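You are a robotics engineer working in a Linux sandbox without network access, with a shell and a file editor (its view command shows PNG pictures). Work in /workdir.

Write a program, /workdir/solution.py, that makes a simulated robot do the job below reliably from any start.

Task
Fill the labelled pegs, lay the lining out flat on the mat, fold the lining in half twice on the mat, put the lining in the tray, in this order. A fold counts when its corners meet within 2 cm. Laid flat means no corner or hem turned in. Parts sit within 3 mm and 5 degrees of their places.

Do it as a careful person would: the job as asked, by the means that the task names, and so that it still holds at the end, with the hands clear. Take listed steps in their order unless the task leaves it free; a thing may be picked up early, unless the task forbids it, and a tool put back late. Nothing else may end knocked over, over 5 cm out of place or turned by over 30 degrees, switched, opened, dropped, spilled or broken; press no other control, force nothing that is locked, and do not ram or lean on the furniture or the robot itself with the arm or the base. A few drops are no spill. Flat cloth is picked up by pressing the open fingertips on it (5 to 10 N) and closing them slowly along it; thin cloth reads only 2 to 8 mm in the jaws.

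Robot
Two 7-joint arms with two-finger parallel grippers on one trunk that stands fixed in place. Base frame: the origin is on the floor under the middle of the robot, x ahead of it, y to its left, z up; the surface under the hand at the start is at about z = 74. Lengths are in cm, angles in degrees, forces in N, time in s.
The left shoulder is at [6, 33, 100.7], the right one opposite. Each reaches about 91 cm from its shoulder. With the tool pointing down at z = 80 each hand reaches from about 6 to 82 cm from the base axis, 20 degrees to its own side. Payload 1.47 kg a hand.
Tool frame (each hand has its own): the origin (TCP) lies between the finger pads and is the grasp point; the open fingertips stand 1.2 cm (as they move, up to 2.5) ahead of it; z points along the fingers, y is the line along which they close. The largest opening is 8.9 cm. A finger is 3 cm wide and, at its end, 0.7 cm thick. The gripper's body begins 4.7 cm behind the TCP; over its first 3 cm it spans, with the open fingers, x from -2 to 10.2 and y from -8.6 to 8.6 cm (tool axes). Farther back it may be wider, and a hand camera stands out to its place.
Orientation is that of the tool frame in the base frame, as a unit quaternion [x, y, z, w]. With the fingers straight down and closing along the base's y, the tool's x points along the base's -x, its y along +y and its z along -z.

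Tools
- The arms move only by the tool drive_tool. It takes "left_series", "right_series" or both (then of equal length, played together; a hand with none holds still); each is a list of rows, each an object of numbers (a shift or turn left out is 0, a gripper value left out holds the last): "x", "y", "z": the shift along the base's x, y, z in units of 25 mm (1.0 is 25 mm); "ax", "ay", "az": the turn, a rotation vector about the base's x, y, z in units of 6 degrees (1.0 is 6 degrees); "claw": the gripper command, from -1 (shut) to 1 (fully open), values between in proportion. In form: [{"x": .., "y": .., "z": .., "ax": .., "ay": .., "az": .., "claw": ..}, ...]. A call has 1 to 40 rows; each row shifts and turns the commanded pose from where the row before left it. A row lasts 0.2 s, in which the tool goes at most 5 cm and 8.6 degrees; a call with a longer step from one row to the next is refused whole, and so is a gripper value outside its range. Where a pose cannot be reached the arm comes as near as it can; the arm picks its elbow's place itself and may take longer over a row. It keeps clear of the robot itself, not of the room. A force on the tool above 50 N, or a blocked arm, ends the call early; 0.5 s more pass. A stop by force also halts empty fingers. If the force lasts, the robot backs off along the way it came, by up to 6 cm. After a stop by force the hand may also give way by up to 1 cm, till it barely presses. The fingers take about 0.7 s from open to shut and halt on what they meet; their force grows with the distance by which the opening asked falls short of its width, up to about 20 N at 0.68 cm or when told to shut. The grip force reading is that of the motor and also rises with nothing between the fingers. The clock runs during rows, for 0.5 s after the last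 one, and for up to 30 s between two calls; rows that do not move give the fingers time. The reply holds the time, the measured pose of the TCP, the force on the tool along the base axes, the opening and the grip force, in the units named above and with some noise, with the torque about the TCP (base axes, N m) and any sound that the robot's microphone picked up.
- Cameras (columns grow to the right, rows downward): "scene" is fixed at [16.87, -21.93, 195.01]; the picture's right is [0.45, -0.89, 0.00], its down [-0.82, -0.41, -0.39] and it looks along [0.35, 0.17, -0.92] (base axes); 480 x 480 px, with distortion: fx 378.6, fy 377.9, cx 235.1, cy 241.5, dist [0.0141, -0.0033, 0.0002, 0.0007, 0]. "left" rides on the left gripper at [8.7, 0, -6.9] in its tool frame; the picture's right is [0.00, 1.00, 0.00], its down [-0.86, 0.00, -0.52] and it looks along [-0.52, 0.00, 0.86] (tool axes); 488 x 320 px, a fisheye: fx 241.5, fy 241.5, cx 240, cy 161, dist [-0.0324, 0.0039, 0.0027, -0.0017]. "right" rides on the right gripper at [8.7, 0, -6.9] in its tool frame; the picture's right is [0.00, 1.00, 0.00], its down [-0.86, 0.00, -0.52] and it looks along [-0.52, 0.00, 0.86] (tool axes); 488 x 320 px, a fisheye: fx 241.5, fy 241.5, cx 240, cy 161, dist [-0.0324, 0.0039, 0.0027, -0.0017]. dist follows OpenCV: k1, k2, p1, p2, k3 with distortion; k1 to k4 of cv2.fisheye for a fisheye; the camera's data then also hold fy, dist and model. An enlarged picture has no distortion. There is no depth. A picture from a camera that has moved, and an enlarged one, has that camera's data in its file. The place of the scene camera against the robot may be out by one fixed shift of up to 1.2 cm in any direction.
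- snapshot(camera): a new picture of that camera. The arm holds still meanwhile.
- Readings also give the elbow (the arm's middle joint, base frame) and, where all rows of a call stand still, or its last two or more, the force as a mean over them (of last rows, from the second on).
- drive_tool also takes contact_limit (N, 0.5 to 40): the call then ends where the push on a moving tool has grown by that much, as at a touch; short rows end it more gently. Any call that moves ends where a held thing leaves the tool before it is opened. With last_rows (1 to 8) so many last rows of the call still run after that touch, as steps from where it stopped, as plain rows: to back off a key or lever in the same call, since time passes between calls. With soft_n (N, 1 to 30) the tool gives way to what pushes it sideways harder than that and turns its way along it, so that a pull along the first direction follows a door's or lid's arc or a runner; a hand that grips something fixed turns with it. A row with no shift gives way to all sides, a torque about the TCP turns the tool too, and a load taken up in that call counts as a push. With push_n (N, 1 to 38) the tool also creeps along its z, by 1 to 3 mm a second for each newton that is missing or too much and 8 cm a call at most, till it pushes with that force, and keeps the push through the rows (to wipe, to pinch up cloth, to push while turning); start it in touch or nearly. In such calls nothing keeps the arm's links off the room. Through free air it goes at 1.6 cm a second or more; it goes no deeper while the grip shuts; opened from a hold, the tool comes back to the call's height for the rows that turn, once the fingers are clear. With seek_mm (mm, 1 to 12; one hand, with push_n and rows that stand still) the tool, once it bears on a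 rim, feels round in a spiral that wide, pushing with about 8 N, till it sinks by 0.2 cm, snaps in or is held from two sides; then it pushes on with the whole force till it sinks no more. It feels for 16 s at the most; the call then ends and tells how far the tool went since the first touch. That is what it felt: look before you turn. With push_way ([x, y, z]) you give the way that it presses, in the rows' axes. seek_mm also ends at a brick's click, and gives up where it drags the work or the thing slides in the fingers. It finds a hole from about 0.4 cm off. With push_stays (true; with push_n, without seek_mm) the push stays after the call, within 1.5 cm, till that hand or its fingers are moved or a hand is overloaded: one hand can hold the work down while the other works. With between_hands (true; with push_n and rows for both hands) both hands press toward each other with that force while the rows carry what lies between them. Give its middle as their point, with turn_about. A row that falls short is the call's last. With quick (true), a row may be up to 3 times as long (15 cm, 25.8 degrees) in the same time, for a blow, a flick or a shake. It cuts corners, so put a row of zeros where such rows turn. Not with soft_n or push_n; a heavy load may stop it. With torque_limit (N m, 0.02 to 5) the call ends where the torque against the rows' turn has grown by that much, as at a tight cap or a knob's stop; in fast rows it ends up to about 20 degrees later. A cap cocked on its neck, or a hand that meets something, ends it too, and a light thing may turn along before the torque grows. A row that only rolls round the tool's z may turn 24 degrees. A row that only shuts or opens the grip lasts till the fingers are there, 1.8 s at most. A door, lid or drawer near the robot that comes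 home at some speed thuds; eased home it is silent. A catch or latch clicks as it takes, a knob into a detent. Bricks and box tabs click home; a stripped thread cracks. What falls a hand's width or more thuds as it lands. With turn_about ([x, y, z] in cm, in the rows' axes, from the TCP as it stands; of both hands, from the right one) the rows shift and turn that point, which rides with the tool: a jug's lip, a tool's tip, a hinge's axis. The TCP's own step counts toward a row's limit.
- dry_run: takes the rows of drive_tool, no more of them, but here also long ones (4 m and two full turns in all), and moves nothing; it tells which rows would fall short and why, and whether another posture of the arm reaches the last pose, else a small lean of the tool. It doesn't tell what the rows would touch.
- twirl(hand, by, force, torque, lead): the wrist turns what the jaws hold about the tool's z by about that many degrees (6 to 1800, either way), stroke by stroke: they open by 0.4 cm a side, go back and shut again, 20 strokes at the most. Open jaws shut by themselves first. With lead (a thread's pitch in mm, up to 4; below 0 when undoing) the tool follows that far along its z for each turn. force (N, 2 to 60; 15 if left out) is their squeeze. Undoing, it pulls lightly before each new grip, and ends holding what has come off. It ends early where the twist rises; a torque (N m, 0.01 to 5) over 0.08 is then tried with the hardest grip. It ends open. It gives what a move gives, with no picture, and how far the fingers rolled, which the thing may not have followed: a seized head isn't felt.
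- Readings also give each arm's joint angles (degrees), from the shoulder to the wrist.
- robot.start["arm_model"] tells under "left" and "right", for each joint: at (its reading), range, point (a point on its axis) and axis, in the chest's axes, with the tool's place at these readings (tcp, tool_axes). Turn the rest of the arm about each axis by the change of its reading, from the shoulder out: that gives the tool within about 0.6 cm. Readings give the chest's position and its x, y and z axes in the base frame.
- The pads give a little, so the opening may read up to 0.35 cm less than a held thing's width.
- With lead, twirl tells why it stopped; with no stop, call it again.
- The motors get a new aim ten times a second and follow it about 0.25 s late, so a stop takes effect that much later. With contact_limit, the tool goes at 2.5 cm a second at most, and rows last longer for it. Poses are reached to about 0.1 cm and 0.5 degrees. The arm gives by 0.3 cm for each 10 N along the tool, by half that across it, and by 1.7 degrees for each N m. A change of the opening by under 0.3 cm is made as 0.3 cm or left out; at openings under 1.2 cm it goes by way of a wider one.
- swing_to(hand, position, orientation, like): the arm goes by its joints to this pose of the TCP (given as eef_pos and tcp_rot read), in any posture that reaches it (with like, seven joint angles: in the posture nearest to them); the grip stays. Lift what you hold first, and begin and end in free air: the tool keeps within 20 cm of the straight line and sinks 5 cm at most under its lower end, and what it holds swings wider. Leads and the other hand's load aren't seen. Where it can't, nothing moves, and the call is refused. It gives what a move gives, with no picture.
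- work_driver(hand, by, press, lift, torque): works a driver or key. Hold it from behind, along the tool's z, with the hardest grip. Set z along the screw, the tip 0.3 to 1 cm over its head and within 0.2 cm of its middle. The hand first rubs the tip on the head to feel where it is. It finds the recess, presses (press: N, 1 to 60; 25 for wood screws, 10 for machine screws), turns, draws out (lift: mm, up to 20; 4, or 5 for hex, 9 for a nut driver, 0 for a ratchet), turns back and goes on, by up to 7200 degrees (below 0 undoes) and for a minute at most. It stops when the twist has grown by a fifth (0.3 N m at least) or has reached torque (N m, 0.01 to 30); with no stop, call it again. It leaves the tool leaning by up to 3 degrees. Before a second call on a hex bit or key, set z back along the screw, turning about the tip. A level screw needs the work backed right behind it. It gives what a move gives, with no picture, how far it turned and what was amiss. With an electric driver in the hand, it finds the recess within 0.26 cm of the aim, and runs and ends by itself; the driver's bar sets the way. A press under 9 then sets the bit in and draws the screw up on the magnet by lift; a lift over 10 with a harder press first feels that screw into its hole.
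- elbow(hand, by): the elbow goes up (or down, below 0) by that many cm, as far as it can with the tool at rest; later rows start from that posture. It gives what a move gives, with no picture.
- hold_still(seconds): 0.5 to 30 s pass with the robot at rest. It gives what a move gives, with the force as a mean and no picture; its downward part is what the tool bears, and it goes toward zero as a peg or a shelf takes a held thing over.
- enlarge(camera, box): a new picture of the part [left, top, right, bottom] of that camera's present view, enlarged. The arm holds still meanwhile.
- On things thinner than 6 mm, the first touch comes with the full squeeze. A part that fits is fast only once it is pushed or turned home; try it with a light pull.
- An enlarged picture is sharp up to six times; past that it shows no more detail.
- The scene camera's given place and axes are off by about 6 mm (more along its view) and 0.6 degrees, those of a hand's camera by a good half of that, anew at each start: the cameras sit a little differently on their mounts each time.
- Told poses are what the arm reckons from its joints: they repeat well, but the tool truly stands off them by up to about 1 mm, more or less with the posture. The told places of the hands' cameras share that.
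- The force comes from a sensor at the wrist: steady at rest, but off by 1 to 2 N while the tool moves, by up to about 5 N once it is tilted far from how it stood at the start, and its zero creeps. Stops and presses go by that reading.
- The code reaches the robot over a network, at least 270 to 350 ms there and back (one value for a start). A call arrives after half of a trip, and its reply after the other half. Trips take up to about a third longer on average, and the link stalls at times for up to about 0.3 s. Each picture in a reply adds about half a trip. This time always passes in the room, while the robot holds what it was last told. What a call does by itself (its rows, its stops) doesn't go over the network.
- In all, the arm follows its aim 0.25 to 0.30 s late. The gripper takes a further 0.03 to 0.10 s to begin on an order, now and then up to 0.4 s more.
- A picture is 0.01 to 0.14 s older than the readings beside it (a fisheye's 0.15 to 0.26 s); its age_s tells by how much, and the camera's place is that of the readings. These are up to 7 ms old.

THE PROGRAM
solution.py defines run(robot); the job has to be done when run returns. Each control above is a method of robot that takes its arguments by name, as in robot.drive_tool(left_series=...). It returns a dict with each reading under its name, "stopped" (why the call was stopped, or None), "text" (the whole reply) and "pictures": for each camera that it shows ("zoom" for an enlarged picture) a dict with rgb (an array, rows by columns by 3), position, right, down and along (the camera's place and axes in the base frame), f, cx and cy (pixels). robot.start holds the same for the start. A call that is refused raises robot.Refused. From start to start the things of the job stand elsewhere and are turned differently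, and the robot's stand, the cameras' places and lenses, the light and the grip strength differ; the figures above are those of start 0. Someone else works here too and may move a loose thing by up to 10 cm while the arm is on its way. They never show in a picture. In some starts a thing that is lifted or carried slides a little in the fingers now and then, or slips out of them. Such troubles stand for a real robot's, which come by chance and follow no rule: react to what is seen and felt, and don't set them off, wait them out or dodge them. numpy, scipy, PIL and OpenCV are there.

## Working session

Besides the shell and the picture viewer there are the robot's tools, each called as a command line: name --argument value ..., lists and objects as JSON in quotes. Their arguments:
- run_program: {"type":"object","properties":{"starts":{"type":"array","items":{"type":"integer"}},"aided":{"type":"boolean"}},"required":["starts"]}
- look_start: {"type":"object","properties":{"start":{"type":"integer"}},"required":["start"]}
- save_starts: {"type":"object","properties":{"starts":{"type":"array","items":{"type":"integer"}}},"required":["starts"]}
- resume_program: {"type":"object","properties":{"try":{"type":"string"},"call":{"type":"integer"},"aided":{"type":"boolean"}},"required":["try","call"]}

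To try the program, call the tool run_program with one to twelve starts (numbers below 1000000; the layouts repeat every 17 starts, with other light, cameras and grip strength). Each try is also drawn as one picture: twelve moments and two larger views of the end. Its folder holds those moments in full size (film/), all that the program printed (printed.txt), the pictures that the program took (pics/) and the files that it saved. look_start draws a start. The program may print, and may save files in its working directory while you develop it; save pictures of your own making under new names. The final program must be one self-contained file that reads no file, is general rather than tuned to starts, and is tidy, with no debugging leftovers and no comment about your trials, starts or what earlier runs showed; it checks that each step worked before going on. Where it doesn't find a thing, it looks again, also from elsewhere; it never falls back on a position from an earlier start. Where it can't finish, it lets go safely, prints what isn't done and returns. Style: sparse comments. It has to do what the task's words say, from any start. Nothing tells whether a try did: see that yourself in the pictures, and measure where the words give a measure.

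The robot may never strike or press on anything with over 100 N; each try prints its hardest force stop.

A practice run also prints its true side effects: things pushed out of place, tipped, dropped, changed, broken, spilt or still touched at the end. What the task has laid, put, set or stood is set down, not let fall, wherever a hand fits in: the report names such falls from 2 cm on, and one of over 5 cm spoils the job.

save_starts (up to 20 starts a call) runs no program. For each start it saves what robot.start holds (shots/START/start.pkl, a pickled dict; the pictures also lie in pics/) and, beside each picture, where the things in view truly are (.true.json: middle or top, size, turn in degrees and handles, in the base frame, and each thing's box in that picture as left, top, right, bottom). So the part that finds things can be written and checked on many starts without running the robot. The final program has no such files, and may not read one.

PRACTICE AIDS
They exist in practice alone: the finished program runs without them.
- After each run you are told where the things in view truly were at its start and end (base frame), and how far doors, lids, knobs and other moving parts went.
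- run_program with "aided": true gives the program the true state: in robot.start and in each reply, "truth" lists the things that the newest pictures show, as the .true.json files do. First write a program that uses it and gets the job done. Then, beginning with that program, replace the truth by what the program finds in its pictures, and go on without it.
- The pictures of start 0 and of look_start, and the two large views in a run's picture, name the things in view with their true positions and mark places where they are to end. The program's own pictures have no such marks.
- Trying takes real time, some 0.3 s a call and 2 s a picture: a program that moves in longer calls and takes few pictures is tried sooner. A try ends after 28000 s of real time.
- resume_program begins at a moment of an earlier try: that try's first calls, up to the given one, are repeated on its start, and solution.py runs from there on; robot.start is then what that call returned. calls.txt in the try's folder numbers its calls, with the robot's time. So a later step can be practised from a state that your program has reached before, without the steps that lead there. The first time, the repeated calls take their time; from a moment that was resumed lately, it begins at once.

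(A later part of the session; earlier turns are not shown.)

```bash
cd /workdir/dev; cat p1_core.py; cat p5_spread.py
```

```text
"""Fill the tray's pegs, lay the lining flat, fold it twice and put it in the tray.

Lengths are in cm and angles in degrees, in the base frame. A hand's pose is
[x, y, z, yaw, lean x, lean y]: the lean is the way in which the fingers tilt from straight down.
"""
import cv2
import numpy as np
from scipy import ndimage, optimize
from scipy.spatial.transform import Rotation

HANDS = ("left", "right")
OTHER = {"left": "right", "right": "left"}
SIDE = {"left": 1.0, "right": -1.0}
SHOULDER = {"left": np.array([6.0, 33.0, 100.7]), "right": np.array([6.0, -33.0, 100.7])}
DOWN = np.diag([-1.0, 1.0, -1.0])
FULL_OPEN = 8.9
TABLE = 74.0


class Failed(Exception):
    """A step that could not be done."""


def heading(angle):
    return np.array([np.cos(np.radians(angle)), np.sin(np.radians(angle))])


def bearing(v):
    return float(np.degrees(np.arctan2(v[1], v[0])))


def wrap(angle, period=360.0):
    return (angle + period / 2) % period - period / 2


def length(v):
    return float(np.linalg.norm(v))


def unit(v):
    return np.asarray(v, float) / max(length(v), 1e-9)


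def left_of(v):
    return np.array([-v[1], v[0]])


def pose(xy, z, yaw=0.0, lean=(0.0, 0.0)):
    return np.array([xy[0], xy[1], z, yaw, lean[0], lean[1]], float)


def raised(p, dz):
    return p + [0, 0, dz, 0, 0, 0]


def axes_of(p):
    tilt = Rotation.from_rotvec([p[5], -p[4], 0.0], degrees=True)
    return (tilt * Rotation.from_euler("z", p[3], degrees=True)).as_matrix() @ DOWN


def middle_yaw(hand, xy):
    """The yaw at which the wrist's last joint is in the middle of its range."""
    return bearing(np.asarray(xy)[:2] - SHOULDER[hand][:2]) + 180.0 * SIDE[hand]


def yaw_choices(hand, xy, yaw, period=180.0, span=170.0):
    mid = middle_yaw(hand, xy)
    base = mid + wrap(yaw - mid, period)
    return [base + k * period for k in range(-4, 5) if abs(base + k * period - mid) <= span]


def spare_reach(hand, p):
    """By how much the arm could stretch farther at this pose."""
    along = axes_of(p)[:, 2]
    v = p[:3] - 24.7 * along - SHOULDER[hand]
    axial = float(v @ along)
    return 64.6 - float(np.hypot(axial, length(v - axial * along) - 7.6))


def reaches(hand, p, spare=1.0):
    wrist = p[:3] - 24.7 * axes_of(p)[:, 2] - SHOULDER[hand]
    return spare_reach(hand, p) > spare and length(wrist) > 16.5


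def gap_to_line(points, start, end):
    share = np.clip((points - start) @ (end - start) / max(length(end - start) ** 2, 1e-9), 0, 1)
    return np.linalg.norm(points - start - np.multiply.outer(share, end - start), axis=-1)


def claw_of(width):
    return float(np.clip(2 * width / FULL_OPEN - 1, -1, 1))


class Arms:
    """The robot's two arms, moved by poses."""

    def __init__(self, robot):
        self.robot = robot
        self.reading = robot.start
        self.holding = {}  # for each hand on a corner, its yaw less the way in which that corner opens
        self.squint = 0.0  # how far to the side the right camera sees what is between the fingers

    def call(self, name, **args):
        reply = getattr(self.robot, name)(**args)
        if "left_eef_pos" in reply:
            self.reading = reply
        return reply

    def at(self, hand):
        place = np.array(self.reading[hand + "_eef_pos"], float)
        axes = Rotation.from_quat(self.reading[hand + "_tcp_rot"]).as_matrix()
        along = axes[:, 2]
        lean = unit(along[:2]) * np.degrees(np.arctan2(length(along[:2]), -along[2]))
        level = Rotation.from_rotvec([-lean[1], lean[0], 0.0], degrees=True).as_matrix() @ axes @ DOWN
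        guess = middle_yaw(hand, place) + SIDE[hand] * self.reading[hand + "_joint angles"][6]
        return pose(place, place[2], guess + wrap(bearing(level[:, 0]) - guess), lean)

    def width(self, hand):
        return float(self.reading[hand + "_grip_width"])

    def force(self, hand):
        return np.array(self.reading.get(hand + "_mean force", self.reading[hand + "_wrist_force"]), float)

    def rows(self, stops, step=4.5, turn=8.0, widths=None):
        """Rows that take the hands through these stops, each a dict of hand and pose."""
        now = {hand: self.at(hand) for stop in stops for hand in stop}
        series = {hand: [] for hand in now}
        for stop in stops:
            spans = {hand: stop.get(hand, now[hand]) - now[hand] for hand in now}
            count = max(max(length(d[:3]) / step, length(d[3:]) / turn) for d in spans.values())
            count = max(1, int(np.ceil(count)))
            for hand, span in spans.items():
                for _ in range(count):
                    after = now[hand] + span / count
                    spin = Rotation.from_matrix(axes_of(after) @ axes_of(now[hand]).T).as_rotvec(degrees=True)
                    values = np.r_[span[:3] / count / 2.5, spin / 6.0]
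                    series[hand].append(dict(zip(("x", "y", "z", "ax", "ay", "az"), map(float, values))))
                    now[hand] = after
        for hand, width in (widths or {}).items():
            series[hand][0]["claw"] = claw_of(width)
        return series

    def play(self, series, **options):
        count = len(next(iter(series.values())))
        for first in range(0, count, 40):
            part = {hand + "_series": rows[first:first + 40] for hand, rows in series.items()}
            reply = self.call("drive_tool", **part, **options)
            if reply["stopped"]:
                break
        return reply

    def go(self, *stops, step=4.5, turn=8.0, widths=None, **options):
        return self.play(self.rows(stops, step, turn, widths), **options)

    def move(self, hand, *poses, width=None, **options):
        return self.go(*({hand: p} for p in poses), widths=None if width is None else {hand: width}, **options)

    def grip(self, widths, count=1, **options):
        """Take the jaws to these widths, evenly over so many rows."""
        series = {hand: [{"claw": claw_of(w)} for w in np.linspace(self.width(hand), width, count + 1)[1:]] + [{}]
                  for hand, width in widths.items()}
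        return self.play(series, **options)

    def snap(self, camera):
        picture = dict(self.call("snapshot", camera=camera)["pictures"][camera])
        picture["image"] = balanced(picture["rgb"])[0]
        return picture

    def lift(self, hands, by, **options):
        return self.go({hand: raised(self.at(hand), by) for hand in hands}, **options)

    def is_at(self, hand, p):
        return length(self.at(hand)[:3] - p[:3]) < 0.6 and length(self.at(hand)[3:] - p[3:]) < 4


# ---------------------------------------------------------------- pictures

def frame_of(picture):
    return np.array([picture["right"], picture["down"], picture["along"]], float)


def project(picture, points):
    """Pixels of points in the base frame."""
    local = (np.asarray(points, float) - picture["position"]) @ frame_of(picture).T
    radius = np.maximum(np.hypot(local[..., 0], local[..., 1]), 1e-9)
    if picture.get("model") == "fisheye":
        angle = np.minimum(np.arctan2(radius, local[..., 2]), 1.5)
        scale = angle * np.polyval(np.r_[picture["dist"][::-1], 1.0], angle ** 2) / radius
    else:
        scale = 1.0 / np.maximum(local[..., 2], 1e-3)
    return local[..., :2] * scale[..., None] * [picture["f"], picture.get("fy", picture["f"])] + [
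        picture["cx"], picture["cy"]]


def rays(picture, pixels):
    """Unit directions in the base frame through these pixels."""
    flat = (np.asarray(pixels, float) - [picture["cx"], picture["cy"]]) / [
        picture["f"], picture.get("fy", picture["f"])]
    radius = np.maximum(np.linalg.norm(flat, axis=-1, keepdims=True), 1e-9)
    angle = np.arctan(radius)
    if picture.get("model") == "fisheye":
        angle = radius
        for _ in range(8):
            angle = radius / np.polyval(np.r_[picture["dist"][::-1], 1.0], angle ** 2)
    return np.concatenate([flat / radius * np.sin(angle), np.cos(angle)], -1) @ frame_of(picture)


def on_level(picture, pixels, z):
    way = rays(picture, pixels)
    return picture["position"] + way * (z - picture["position"][2]) / np.minimum(way[..., 2:], -1e-3)


MAT_COLOUR = np.array([72.0, 105.0, 91.0])


def balanced(rgb, gain=None):
    """The picture with each channel scaled so that the green mat has its usual colour, and that scale."""
    image = rgb.astype(np.float32)
    if gain is None:
        hsv = cv2.cvtColor(image / 255, cv2.COLOR_RGB2HSV)
        mat = (hsv[..., 0] > 85) & (hsv[..., 0] < 200) & (hsv[..., 1] > 0.15) & (hsv[..., 2] > 0.15)
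        gain = MAT_COLOUR / np.median(image[mat], axis=0) if mat.mean() > 0.02 else np.ones(3)
    return image * np.asarray(gain, np.float32), gain


def hsv_of(image):
    return cv2.cvtColor(np.maximum(image, 0).astype(np.float32) / 255, cv2.COLOR_RGB2HSV).transpose(2, 0, 1)


# ---------------------------------------------------------------- handling the lining

LONG, SHORT = 39.6, 32.4
TOUCH, BRINK = TABLE + 2.4, 21.5
TENT, ALONG, INSIDE = 4.2, 4.3, 1.6


def find_board(arms):
    for view in (REST["left"], pose([40, 38], 104, 20, [-16, 0])):
        picture = look_from(arms, "left", view)
        plan = Plan(picture, under(picture), 26, TABLE + 0.8, 0.2)
        plan.near &= plan.grid[..., 0] > 23
        for points in plan.blobs("wood", 110):
            middle, yaw, long, short = box_round(points)
            if abs(long - 24) < 3 and abs(short - 7.5) < 1.5:
                return middle, yaw
    raise Failed("the board is not in view")


def slide_board(arms, middle, yaw, by):
    """Take the board by its long edges and slide it so far to the left."""
    yaw = 90 + wrap(yaw - 90, 180)
    grasp = pose(middle - 4 * heading(yaw), TABLE + 1.75, yaw)
    arms.move("left", raised(grasp, 8), raised(grasp, 2), width=FULL_OPEN)
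    arms.move("left", grasp, step=0.5, contact_limit=4)
    arms.grip({"left": 6.8}, 3)
    arms.move("left", grasp + [0, by, 0.2, 0, 0, 0], step=1.5)
    arms.grip({"left": FULL_OPEN}, 2)
    arms.lift(["left"], 9)


def in_reach(hand, p):
    """This pose, with the fingers leaning outwards as far as the reach calls for."""
    way = unit(p[:2] - SHOULDER[hand][:2])
    leans = (p + np.r_[0, 0, 0, 0, angle * way] for angle in range(0, 50, 5))
    return next((q for q in leans if spare_reach(hand, q) > 2.5), p)


def parked(arms, busy):
    return {hand: REST[hand] for hand in HANDS if hand not in busy and hand not in arms.holding}


def see(arms, hand, xy, z=112, yaw=None):
    """The outline from a camera straight over this place."""
    if yaw is None:
        yaw = SIDE[hand] * max(0.0, SIDE[hand] * middle_yaw(hand, xy) - 160)
    view = pose(xy + 6.5 * heading(yaw), z, yaw, -16 * heading(yaw))
    arms.go({hand: view, **parked(arms, [hand])}, widths={hand: FULL_OPEN})
    return Outline(arms.snap(hand))


def survey(arms, home):
    outline = see(arms, "right", home)
    if outline.middle[1] > home[1] + 14 or not outline.seen.all():
        xy = np.clip(outline.middle, [36, -20], [52, 36])
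        outline = see(arms, "left" if xy[1] > 0 else "right", xy, 104 if xy[0] > 44 else 112)
    return outline


def claw_rows(start, end, count, shift=(0, 0)):
    return [dict(claw=claw_of(width), x=shift[0] / count / 2.5, y=shift[1] / count / 2.5)
            for width in np.linspace(start, end, count + 1)[1:]]


def land(arms, spots, width):
    """Bring the fingertips to just over these spots."""
    high = {hand: in_reach(hand, raised(spot, np.clip(arms.at(hand)[2] - spot[2], 3, 14))) for hand, spot in spots.items()}
    if any(not arms.is_at(hand, rest) for hand, rest in parked(arms, spots).items()):
        arms.go(parked(arms, spots))
    arms.go(high, {hand: raised(spot, 2.5) for hand, spot in spots.items()}, widths=dict.fromkeys(spots, width))
    if not all(arms.is_at(hand, raised(spot, 2.5)) for hand, spot in spots.items()):
        raise Failed("the lining is out of reach")
    arms.go({hand: raised(spot, 0.5) for hand, spot in spots.items()}, step=0.5, contact_limit=8)


def check_hold(arms):
    if any(arms.width(hand) < 0.08 for hand in arms.holding):
        raise Failed("the lining is not in the fingers")


def pinch(arms, spots, push=8, width=TENT):
    """Raise a pleat under each hand; the hands close in as far as the pleats shorten the lining between them."""
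    land(arms, spots, width)
    series = {}
    for hand, spot in spots.items():
        jaws, towards = heading(spot[3] + 90), unit(spots.get(OTHER[hand], spot)[:2] - spot[:2])
        series[hand] = [{}] * 3 + claw_rows(width, 0, 5, (jaws @ towards) * jaws * width / 2) + [{}]
    arms.play(series, push_n=push)
    arms.lift(spots, 3, step=1.5)
    rep(arms, 'pinched', spots)
    check_hold(arms)


def unpinch(arms, outward, lean=0.0):
    """Lay the short ends outwards, then open the fingers on the mat, which pulls the pleats out."""
    stops, series = [{}, {}, {}], {}
    for hand, out in outward.items():
        here = arms.at(hand)
        for stop, (back, z, tilt) in zip(stops, [(0, 5, lean), (3, 0.9, lean), (2.5, 0.6, 0)]):
            stop[hand] = pose(here[:2] - back * out, TOUCH + z, here[3], tilt * out)
        series[hand] = [{}] * 4 + claw_rows(0.3, TENT + 0.4, 7, 4.8 * out) + [{}]
        del arms.holding[hand]
    arms.go(*stops, step=1.2)
    rep(arms, 'touched', outward)
    arms.play(series, push_n=5)
    arms.lift(outward, 7)
    rep(arms, 'released', [])


def tip_ways(arms, hands):
    """For each of these hands, the way along its jaws on which the tip of its corner lies."""
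    jaws = {hand: heading(arms.at(hand)[3] + 90) for hand in hands}
    return {hand: -way * np.sign(way @ heading(arms.at(hand)[3] - arms.holding[hand])) for hand, way in jaws.items()}


def bear(arms, *stops, step=3.0):
    """Move hands that hold the lining."""
    stops = [{hand: in_reach(hand, p) for hand, p in stop.items()} for stop in stops]
    arms.go(*stops, step=step)
    check_hold(arms)
    if any(length(arms.at(hand)[:3] - p[:3]) > 3 for hand, p in stops[-1].items()):
        raise Failed("the lining cannot be carried there")


def put_down(arms, home):
    """Lower whatever part of the lining the hands hold to the mat and let go of it."""
    hands = list(arms.holding)
    arms.holding.clear()
    if hands:
        low = {hand: pose(np.clip(arms.at(hand)[:2], home - [12, 17], home + [12, 42]), TOUCH + 3, arms.at(hand)[3])
               for hand in hands}
        arms.go(low, step=3)
        arms.grip(dict.fromkeys(hands, TENT))
    arms.go({hand: raised(arms.at(hand), max(0.0, 90 - arms.at(hand)[2])) for hand in HANDS})


# ---------------------------------------------------------------- laying the lining flat

def at_corner(arms, hand, corner, towards, facing):
    """The pose that pinches one hem near the corner, such that the hand can turn the corner to `facing`."""
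    u, v = sorted(corner["sides"], key=lambda side: -side @ towards)
    xy = corner["tip"] + ALONG * u + INSIDE * unit(v - (v @ u) * u)
    turn = wrap(facing - bearing(corner["inward"]))
    yaw = min(yaw_choices(hand, xy, bearing(u) + 90, span=186), key=lambda y: abs(y + turn - 80 * SIDE[hand]))
    yaw = float(np.clip(yaw, middle_yaw(hand, xy) - 172, middle_yaw(hand, xy) + 172))
    arms.holding[hand] = yaw + turn - facing
    return pose(xy, TOUCH, yaw)


def flaw(corner):
    """How unlike a plain, flat corner of the lining this one is."""
    runs = min(max(corner["runs"]), 7) + min(*corner["runs"], 5)
    return abs(corner["angle"] - 88) + 100 * corner["crooked"] + 4 * (12 - runs)


def straighter_side(corner):
    return corner["sides"][int(np.argmax(corner["runs"]))]


def free_corners(arms, hand, outline):
    """The corners that this hand can get at, clear of the table's edge, the leaflet and the other hand."""
    found = []
    for corner in outline.corners():
        xy = corner["tip"] + 3 * corner["inward"]
        if (xy[0] > 24 and (xy[0] < FAR_LIMIT - 2 or xy[1] > 27) and reaches(hand, pose(xy, TOUCH + 3), 2)
                and length(xy - arms.at(OTHER[hand])[:2]) > 20 * (OTHER[hand] in arms.holding)):
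            found.append(corner)
    if not found:
        raise Failed("no corner of the lining is in reach")
    return found


def abreast(arms, middle, gap, z, splay=0):
    """The hands side by side; the held corners face each other, turned away from the robot by `splay`."""
    return {hand: pose(middle + [0, SIDE[hand] * gap / 2], z, arms.holding[hand] - SIDE[hand] * (90 - splay))
            for hand in HANDS}


def tauten(arms, middle, z, splay=0):
    """Lift the lining, draw the hands apart until it is taut and return their distance."""
    gap = length(arms.at("left")[:3] - arms.at("right")[:3]) - 1.5
    bear(arms, {hand: raised(arms.at(hand), 6) for hand in HANDS}, abreast(arms, middle, gap, z, splay))
    apart = abreast(arms, middle, 50, z, splay)
    arms.go({hand: np.r_[apart[hand][:4], arms.at(hand)[4:]] for hand in HANDS}, step=0.5, contact_limit=3)
    check_hold(arms)
    rep(arms, 'taut')
    return length(arms.at("left")[:3] - arms.at("right")[:3]) - 0.5


def lay_by_hem(arms, home, gap):
    """Let the lining hang from the hem between the hands, draw it out towards the robot and let go."""
    top = TOUCH + (SHORT if gap > SHORT - 5 else LONG) - INSIDE

    def stop(x, z):
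        return abreast(arms, home + [x, 0], gap, z, 45)

    bear(arms, stop(15, top + 2))
    bear(arms, stop(13, top - 1), stop(1, (top + TOUCH) / 2), stop(-9, TOUCH + 6), stop(-12.5, TOUCH + 5), step=2.5)
    unpinch(arms, tip_ways(arms, HANDS))


def trail(arms, home):
    """Let the lining hang from the left hand and lay it down as a rope."""
    here, yaw = arms.at("left"), arms.holding["left"] - 90
    bear(arms, {"left": pose(here[:2] * 0.6 + [17, 10], 106, here[3] * 0.6 + yaw * 0.4)},
         {"left": pose([43, 12], 127, yaw, [12, -8])}, {"left": pose(home + [2, -10], 126, yaw, [18, -28])}, step=4)
    bear(arms, {"left": pose(home + [3, 18], 103, yaw, [5, -5])}, {"left": pose(home + [3, 42], 82, yaw)}, step=3.5)


def open_out(arms, home, outline):
    """From any state: the rope's tail is a corner, and the stretched diagonal lays the next corner bare."""
    corner = min(free_corners(arms, "left", outline), key=flaw)
    log('corner', short(corner), round(flaw(corner)))
    pinch(arms, {"left": at_corner(arms, "left", corner, straighter_side(corner), -90)})
    trail(arms, home)
    rep(arms, 'trailed', ['left'])
    held = arms.at("left")[:2]
    corner = max(free_corners(arms, "right", see(arms, "right", home + [2, 2], 104)),
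                 key=lambda c: length(c["tip"] - held) - flaw(c) / 8)
    log('tail', short(corner), round(flaw(corner)))
    pinch(arms, {"right": at_corner(arms, "right", corner, straighter_side(corner), 90)})
    gap = tauten(arms, home + [-10, 6], 104)
    for _ in range(2):
        log('gap', round(gap, 1))
        middle = home + [0, gap / 2 - 16]
        bear(arms, abreast(arms, middle + [-12, 0], gap, 104), abreast(arms, middle + [9, 0], gap, 82),
             abreast(arms, middle + [13, 0], gap, TOUCH + 4), step=2.5)
        unpinch(arms, tip_ways(arms, ["left"]))
        held = arms.at("right")[:2]
        corners = free_corners(arms, "left", see(arms, "left", home + [0, 12], 104))
        for c in corners: log('  ', short(c), round(flaw(c)), round(length(c['tip'] - held), 1))
        rep(arms, 'triangle', [])
        corner = min(corners, key=lambda c: c["tip"][0] + flaw(c) / 2)
        pinch(arms, {"left": at_corner(arms, "left", corner, held - corner["tip"], -45)})
        gap = tauten(arms, home + [4, 2], 104, 45)
        if gap < LONG - 3:
            break
    log('hem gap', round(gap, 1))
    lay_by_hem(arms, home, gap)


def comb(arms, home, right, left):
    """Take the lining by a pleat along the far hem between these corners and draw it up over the table's edge."""
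    along = unit(left - right)
    inward = 4.9 * left_of(along)
    arms.holding = dict.fromkeys(HANDS, 0)
    pinch(arms, {"left": pose(left - 4 * along + inward, TOUCH, bearing(along) + 180),
                 "right": pose(right + 4 * along + inward, TOUCH, bearing(along) - 180)})
    gap = length(arms.at("left")[:2] - arms.at("right")[:2])

    def stop(x, z):
        return {hand: pose([x, home[1] + SIDE[hand] * gap / 2], z, 90 + 180 * SIDE[hand]) for hand in HANDS}

    bear(arms, {hand: raised(arms.at(hand), 12) for hand in HANDS}, stop(36, 106), stop(BRINK - 2.5, 106))
    rep(arms, 'hang')
    bear(arms, stop(BRINK - 2.5, 90))
    rep(arms, 'low')
    bear(arms, stop(28, 86), stop(40, 83), stop(home[0] + SHORT / 2 - 7, TOUCH + 5), step=2)
    rep(arms, 'drawn')
    unpinch(arms, dict.fromkeys(HANDS, heading(0)), 25)


def outermost(outline):
    """The outline's four outermost points, counter-clockwise from the near right one."""
    yaw = wrap(box_round(outline.points)[1], 90)
    return np.array([outline.points[np.argmax(outline.points @ heading(yaw + turn))] for turn in (-135, -45, 45, 135)])


def rectangle_on(corners, deep, wide):
    """The rectangle of this size that lies closest to these four corners."""
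    plain = np.array([[-1, -1], [1, -1], [1, 1], [-1, 1]]) * [deep / 2, wide / 2]
    spokes = corners - corners.mean(0)
    yaw = bearing([(plain * spokes).sum(), (plain[:, 0] * spokes[:, 1] - plain[:, 1] * spokes[:, 0]).sum()])
    return corners.mean(0) + plain @ [heading(yaw), heading(yaw + 90)]


def smooth(arms, corners, pair):
    """Stretch a long hem with the shut fingertips on its corners."""
    spots, series = {}, {}
    for hand, k, other in zip(HANDS, pair, pair[::-1]):
        along, inward = unit(corners[other] - corners[k]), unit(corners.mean(0) - corners[list(pair)].mean(0))
        spots[hand] = pose(corners[k] + 3.5 * along + 2.5 * inward, TOUCH, 25 * SIDE[hand])
        x, y = -along * np.clip((LONG - length(corners[other] - corners[k])) / 2 + 0.5, 0.5, 2.5) - 0.8 * inward
        series[hand] = [{}] * 4 + [dict(x=x / 15, y=y / 15)] * 6
    land(arms, spots, 0)
    arms.play(series, push_n=4)
    arms.lift(HANDS, 6)


def far_hem(outline, corners):
    span = corners[2] - corners[1]
    marks = corners[1] + np.linspace(0.15, 0.85, 8)[:, None] * span
    straight = np.linalg.norm(outline.points - marks[:, None], axis=2).min(1).max() < 1.5
    return straight and outline.area > 0.65 * LONG * SHORT and length(span) > SHORT + 1.5 and abs(bearing(span) - 90) < 30


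def lay_flat(arms, home):
    smoothed = 0
    for _ in range(6):
        try:
            outline = survey(arms, home)
            if outline.area > 900: arms.call('enlarge', camera='right', box=[115, 0, 370, 215])
            corners = outermost(outline)
            wanted = rectangle_on(corners, SHORT, LONG)
            off, share = np.linalg.norm(wanted - corners, axis=1), outline.area / (LONG * SHORT)
            plain = sum(flaw(c) < 40 and np.linalg.norm(corners - c["tip"], axis=1).min() < 1.5 for c in outline.corners())
            rep(arms, 'LOOK', []); log('  share', round(share, 3), 'off', off, 'plain', plain, 'corners', corners.tolist() and str(corners).replace('\n', ''), [round(flaw(c)) for c in outline.corners()])
            if off.max() < 0.8 and share > 0.965 and plain == 4:
                return corners
            if off.max() < 3.5 and share > 0.88 and plain == 4 and smoothed < 1:
                log('SMOOTH')
                smooth(arms, corners, max([(2, 1), (3, 0)], key=lambda pair: off[list(pair)].sum()))
                smoothed += 1
                continue
            smoothed = 0
            hem = far_hem(outline, corners)
            if hem:
                log('COMB')
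                comb(arms, home, *corners[1:3])
            else:
                log('OPEN')
                open_out(arms, home, outline)
        except Failed as trouble:
            log('TROUBLE', trouble)
            put_down(arms, home)
    raise Failed("the lining does not lie flat")
```

```bash
cd /workdir/dev; cat p6_fold.py; cat dbg.py; cat e30.py; cat e31.py; cat e32.py; cat sum.sh; cat build.sh
```

```text
# ---------------------------------------------------------------- folding the lining

LEAN = 35.0


def measure(arms, xy, z=112):
    """The outermost corners as the mean of two opposite views, which cancels the camera's errors."""
    return np.mean([outermost(see(arms, "right", xy, z, yaw)) for yaw in (0, -180)], axis=0)


def drape(arms, end, way, across, hang):
    """Lift the pinched crest until both halves hang free, then draw them out on the mat and let go."""
    gap = length(arms.at("left")[:2] - arms.at("right")[:2])
    turn = wrap(across - bearing(arms.at("left") - arms.at("right")))
    yaws = {hand: arms.at(hand)[3] + turn for hand in HANDS}
    aside = {hand: (arms.at(hand)[4:] @ heading(across)) * heading(across) for hand in HANDS}
    run, free = hang + 6, TABLE + 0.7 + hang

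    def stop(share, z, lean=0.0):
        return {hand: pose(end - (1 - share) * run * way + SIDE[hand] * gap / 2 * heading(across), z, yaws[hand],
                           aside[hand] - lean * way)
                for hand in HANDS}

    bear(arms, {hand: raised(arms.at(hand), 0.5 * hang) for hand in HANDS}, stop(0, free + 2), step=2.5)
    rep(arms, 'up')
    bear(arms, stop(0.25, free - 0.7), stop(0.55, free - 0.32 * hang, 0.4 * LEAN), stop(0.89, TABLE + 6, LEAN),
         stop(1, TABLE + 3.9, LEAN), step=2)
    rep(arms, 'down')
    arms.grip(dict.fromkeys(HANDS, 3))
    arms.holding.clear()
    arms.go(stop(1 + 2.5 / run, TABLE + 8, LEAN), stop(1, TABLE + 14), step=2)


def fold_first(arms, home):
    corners = measure(arms, home)
    log('flat', str(corners).replace('\n', ''), np.linalg.norm(corners - np.roll(corners, -1, 0), axis=1)); truth(arms, 'FLAT')
    right, left = corners[:2].mean(0), corners[2:].mean(0)
    way = unit(left - right)
    arms.holding = dict.fromkeys(HANDS, 0)
    pinch(arms, {"left": pose(left - 3 * way, TOUCH, bearing(way) + 180),
                 "right": pose(right + 3 * way, TOUCH, bearing(way) - 180)})
    drape(arms, home + [6.5, 0], heading(0), 90, SHORT / 2)
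    corners = measure(arms, home + [-1.5, 0], 106)
    log('half', str(corners).replace('\n', ''), np.linalg.norm(corners - np.roll(corners, -1, 0), axis=1)); truth(arms, 'FOLD1')
    return corners


def fold_second(arms, home, corners):
    """Both layers rise together only at the first fold, so the crest is coaxed up from there to the hems."""
    near, far = corners[[0, 3]].mean(0), corners[[1, 2]].mean(0)
    way = unit(far - near)
    yaw = bearing(way)
    for inside in (2, 6.3, 10.6):
        land(arms, {"right": pose(far - inside * way, TOUCH, yaw - 180)}, 4.4)
        arms.play({"right": [{}] * 3 + claw_rows(4.4, 2, 3)}, push_n=12)
        arms.lift(["right"], 0.8)
        arms.grip({"right": 4.4})
        arms.lift(["right"], 2.5)
        rep(arms, 'zip', ['right'])
    arms.holding = dict.fromkeys(HANDS, 0)
    spots = {"left": pose(near + 2.5 * way, TOUCH, yaw), "right": pose(far - 1.5 * way, TOUCH + 0.2, yaw - 180, -15 * way)}
    arms.move("right", raised(spots["right"], 4))
    pinch(arms, spots, 14, 4.4)
    drape(arms, home + [0, -11], heading(-90), 180, LONG / 2)
    corners = measure(arms, home + [0, -1], 100)
    log('quarter', str(corners).replace('\n', ''), np.linalg.norm(corners - np.roll(corners, -1, 0), axis=1)); truth(arms, 'FOLD2')
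    return corners


def put_in_tray(arms, corners):
    tray = find_tray(arms)
    edge = unit(corners[1] - corners[0])
    crest = corners[0] + 7 * edge
    back = left_of(edge)
    grasp = pose(crest + 0.3 * back, TABLE + 3.0, bearing(edge), LEAN * back)
    arms.move("right", grasp + np.r_[-4 * back, 12, 0, 0, 0], grasp + np.r_[-3 * back, 2.5, 0, 0, 0], width=4)
    arms.move("right", grasp + np.r_[-3 * back, 0.4, 0, 0, 0], step=0.5, contact_limit=4)
    arms.call('enlarge', camera='right', box=[160, 110, 330, 280])
    arms.move("right", np.r_[grasp[:2], arms.at("right")[2] + 0.1, grasp[3:]], step=0.5)
    arms.call('enlarge', camera='right', box=[160, 110, 330, 280])
    arms.grip({"right": 0}, 3)
    arms.holding = {"right": 0}
    rep(arms, 'crest', ['right'])
    check_hold(arms)
    aside = (crest - corners[:2].mean(0)) @ edge

    def stop(y, z):
        return {"right": pose(tray.place(-3.8 + aside, y), z, tray.yaw, LEAN * tray.axes[1])}

    bear(arms, {"right": raised(grasp, 2) - np.r_[2 * back, 0, 0, 0, 0]}, stop(14, DECK + 6), stop(-4, DECK + 6), stop(-9.5, DECK + 4), step=2)
    arms.go(stop(-9.9, TABLE + 4.4), step=0.5, contact_limit=4)
    rep(arms, 'tray', ['right'])
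    arms.grip({"right": 2.6})
    arms.holding.clear()
    arms.go(stop(-12, TABLE + 9), stop(-10, TABLE + 16), step=2)
    corners = outermost(see(arms, "right", tray.well, 100))
    truth(arms, 'TRAY')


import time as _t, pickle as _pk, builtins as _b
np.set_printoptions(precision=1, suppress=True, linewidth=170)
_T0 = _t.time()
def log(*a):
    with open('log.txt', 'a') as f: _b.print(*a, file=f)
def lin(a):
    return [t for t in a.reading.get('truth', []) if t['name'] == 'lining']
def rep(a, tag='', hands=HANDS):
    o = a.reading
    s = ' '.join(f"{h[0]}{a.at(h)[:4]} F{a.force(h)} w{a.width(h)}/{o[h+'_finger_force']}" for h in hands)
    l = lin(a)
    log(f"[{tag}] t{o['time_s']} r{_t.time()-_T0:.0f} {s}", *( [str(l[0]['own_corners']).replace(' ',''), l[0]['lies_open']] if l else []))
_call = Arms.call
def _logged(self, name, **args):
    r = _call(self, name, **args)
    for line in r.get('text', '').split('\n'):
        if any(k in line for k in ('out of reach', 'sound', 'heard', 'microphone', 'stopped')) and 'as much as was asked' not in line:
            log('   !!', r.get('time_s'), line[:260])
    return r
Arms.call = _logged
def short(c): return {k: np.round(v, 2 if k == 'crooked' else 1).tolist() for k, v in c.items() if k not in ('sides', 'index', 'blunt')}
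def truth(a, tag):
    l = lin(a)
    if not l: return log(tag, 'no truth')
    k = np.array(l[0]['own_corners'])
    g = [round(length(k[i] - k[j]), 1) for i, j in ((0, 1), (2, 3), (0, 3), (1, 2), (0, 2), (1, 3))]
    log(tag, 't', a.reading['time_s'], 'gaps', g, 'open', l[0]['lies_open'], 'top', l[0]['top_z'], str(l[0]['own_corners']).replace(' ', ''))
def run(robot):
    a = Arms(robot)
    try:
        tray = fill_pegs(a)
        home = np.array([40.0, tray.middle[1] + 36.5])
        middle, yaw = find_board(a)
        slide_board(a, middle, yaw, min(15, home[1] + 42 - middle[1]))
        log('CLOTH', a.reading['time_s'])
        lay_flat(a, home)
        put_in_tray(a, fold_second(a, home, fold_first(a, home)))
    except Failed as e:
        log('FAILED', e)
        print('FAILED', e)
        a.snap('scene')
    print(a.reading['time_s'], round(_t.time()-_T0))
def run(robot):
    a = Arms(robot)
    home = np.array([40.0, -5.5])
    try:
        log('CLOTH', a.reading['time_s'])
        lay_flat(a, home)
        put_in_tray(a, fold_second(a, home, fold_first(a, home)))
    except Failed as e:
        log('FAILED', e)
        print('FAILED', e)
        a.snap('scene')
    print(a.reading['time_s'], round(_t.time()-_T0))
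def run(robot):
    a = Arms(robot)
    home = np.array([40.0, 4.5])
    try:
        log('CLOTH', a.reading['time_s'])
        c = outermost(survey(a, home))
        comb(a, home, *c[1:3])
        lay_flat(a, home)
        put_in_tray(a, fold_second(a, home, fold_first(a, home)))
    except Failed as e:
        log('FAILED', e)
        print('FAILED', e)
        a.snap('scene')
    print(a.reading['time_s'], round(_t.time()-_T0))
#!/bin/bash
# sum.sh run start... : condensed cloth log
r=$1; shift
for s in "$@"; do echo "=== $s"; sed -n '/CLOTH/,$p' /workdir/runs/${r}_start$s/log.txt | grep -v -E '^\[(pinched|touched|released|trailed|taut|triangle|up|down|zip)|^   \{' | sed -E "s/'inward': \[[^]]*\], //; s/corners \[\[.*\]\] //; s/ r[0-9]+ / /; s/; the commanded pose is now the measured one//; s/out of reach, approached as far as the arm can: row [0-9]+//; s/'//g" | cut -c1-190; done
#!/bin/bash
cd /workdir/dev; cat p1_core.py p2_clothsee.py p3_partsee.py p4_pegs.py p5_spread.py p6_fold.py dbg.py "$@" > ../solution.py; python3 -m py_compile ../solution.py
```

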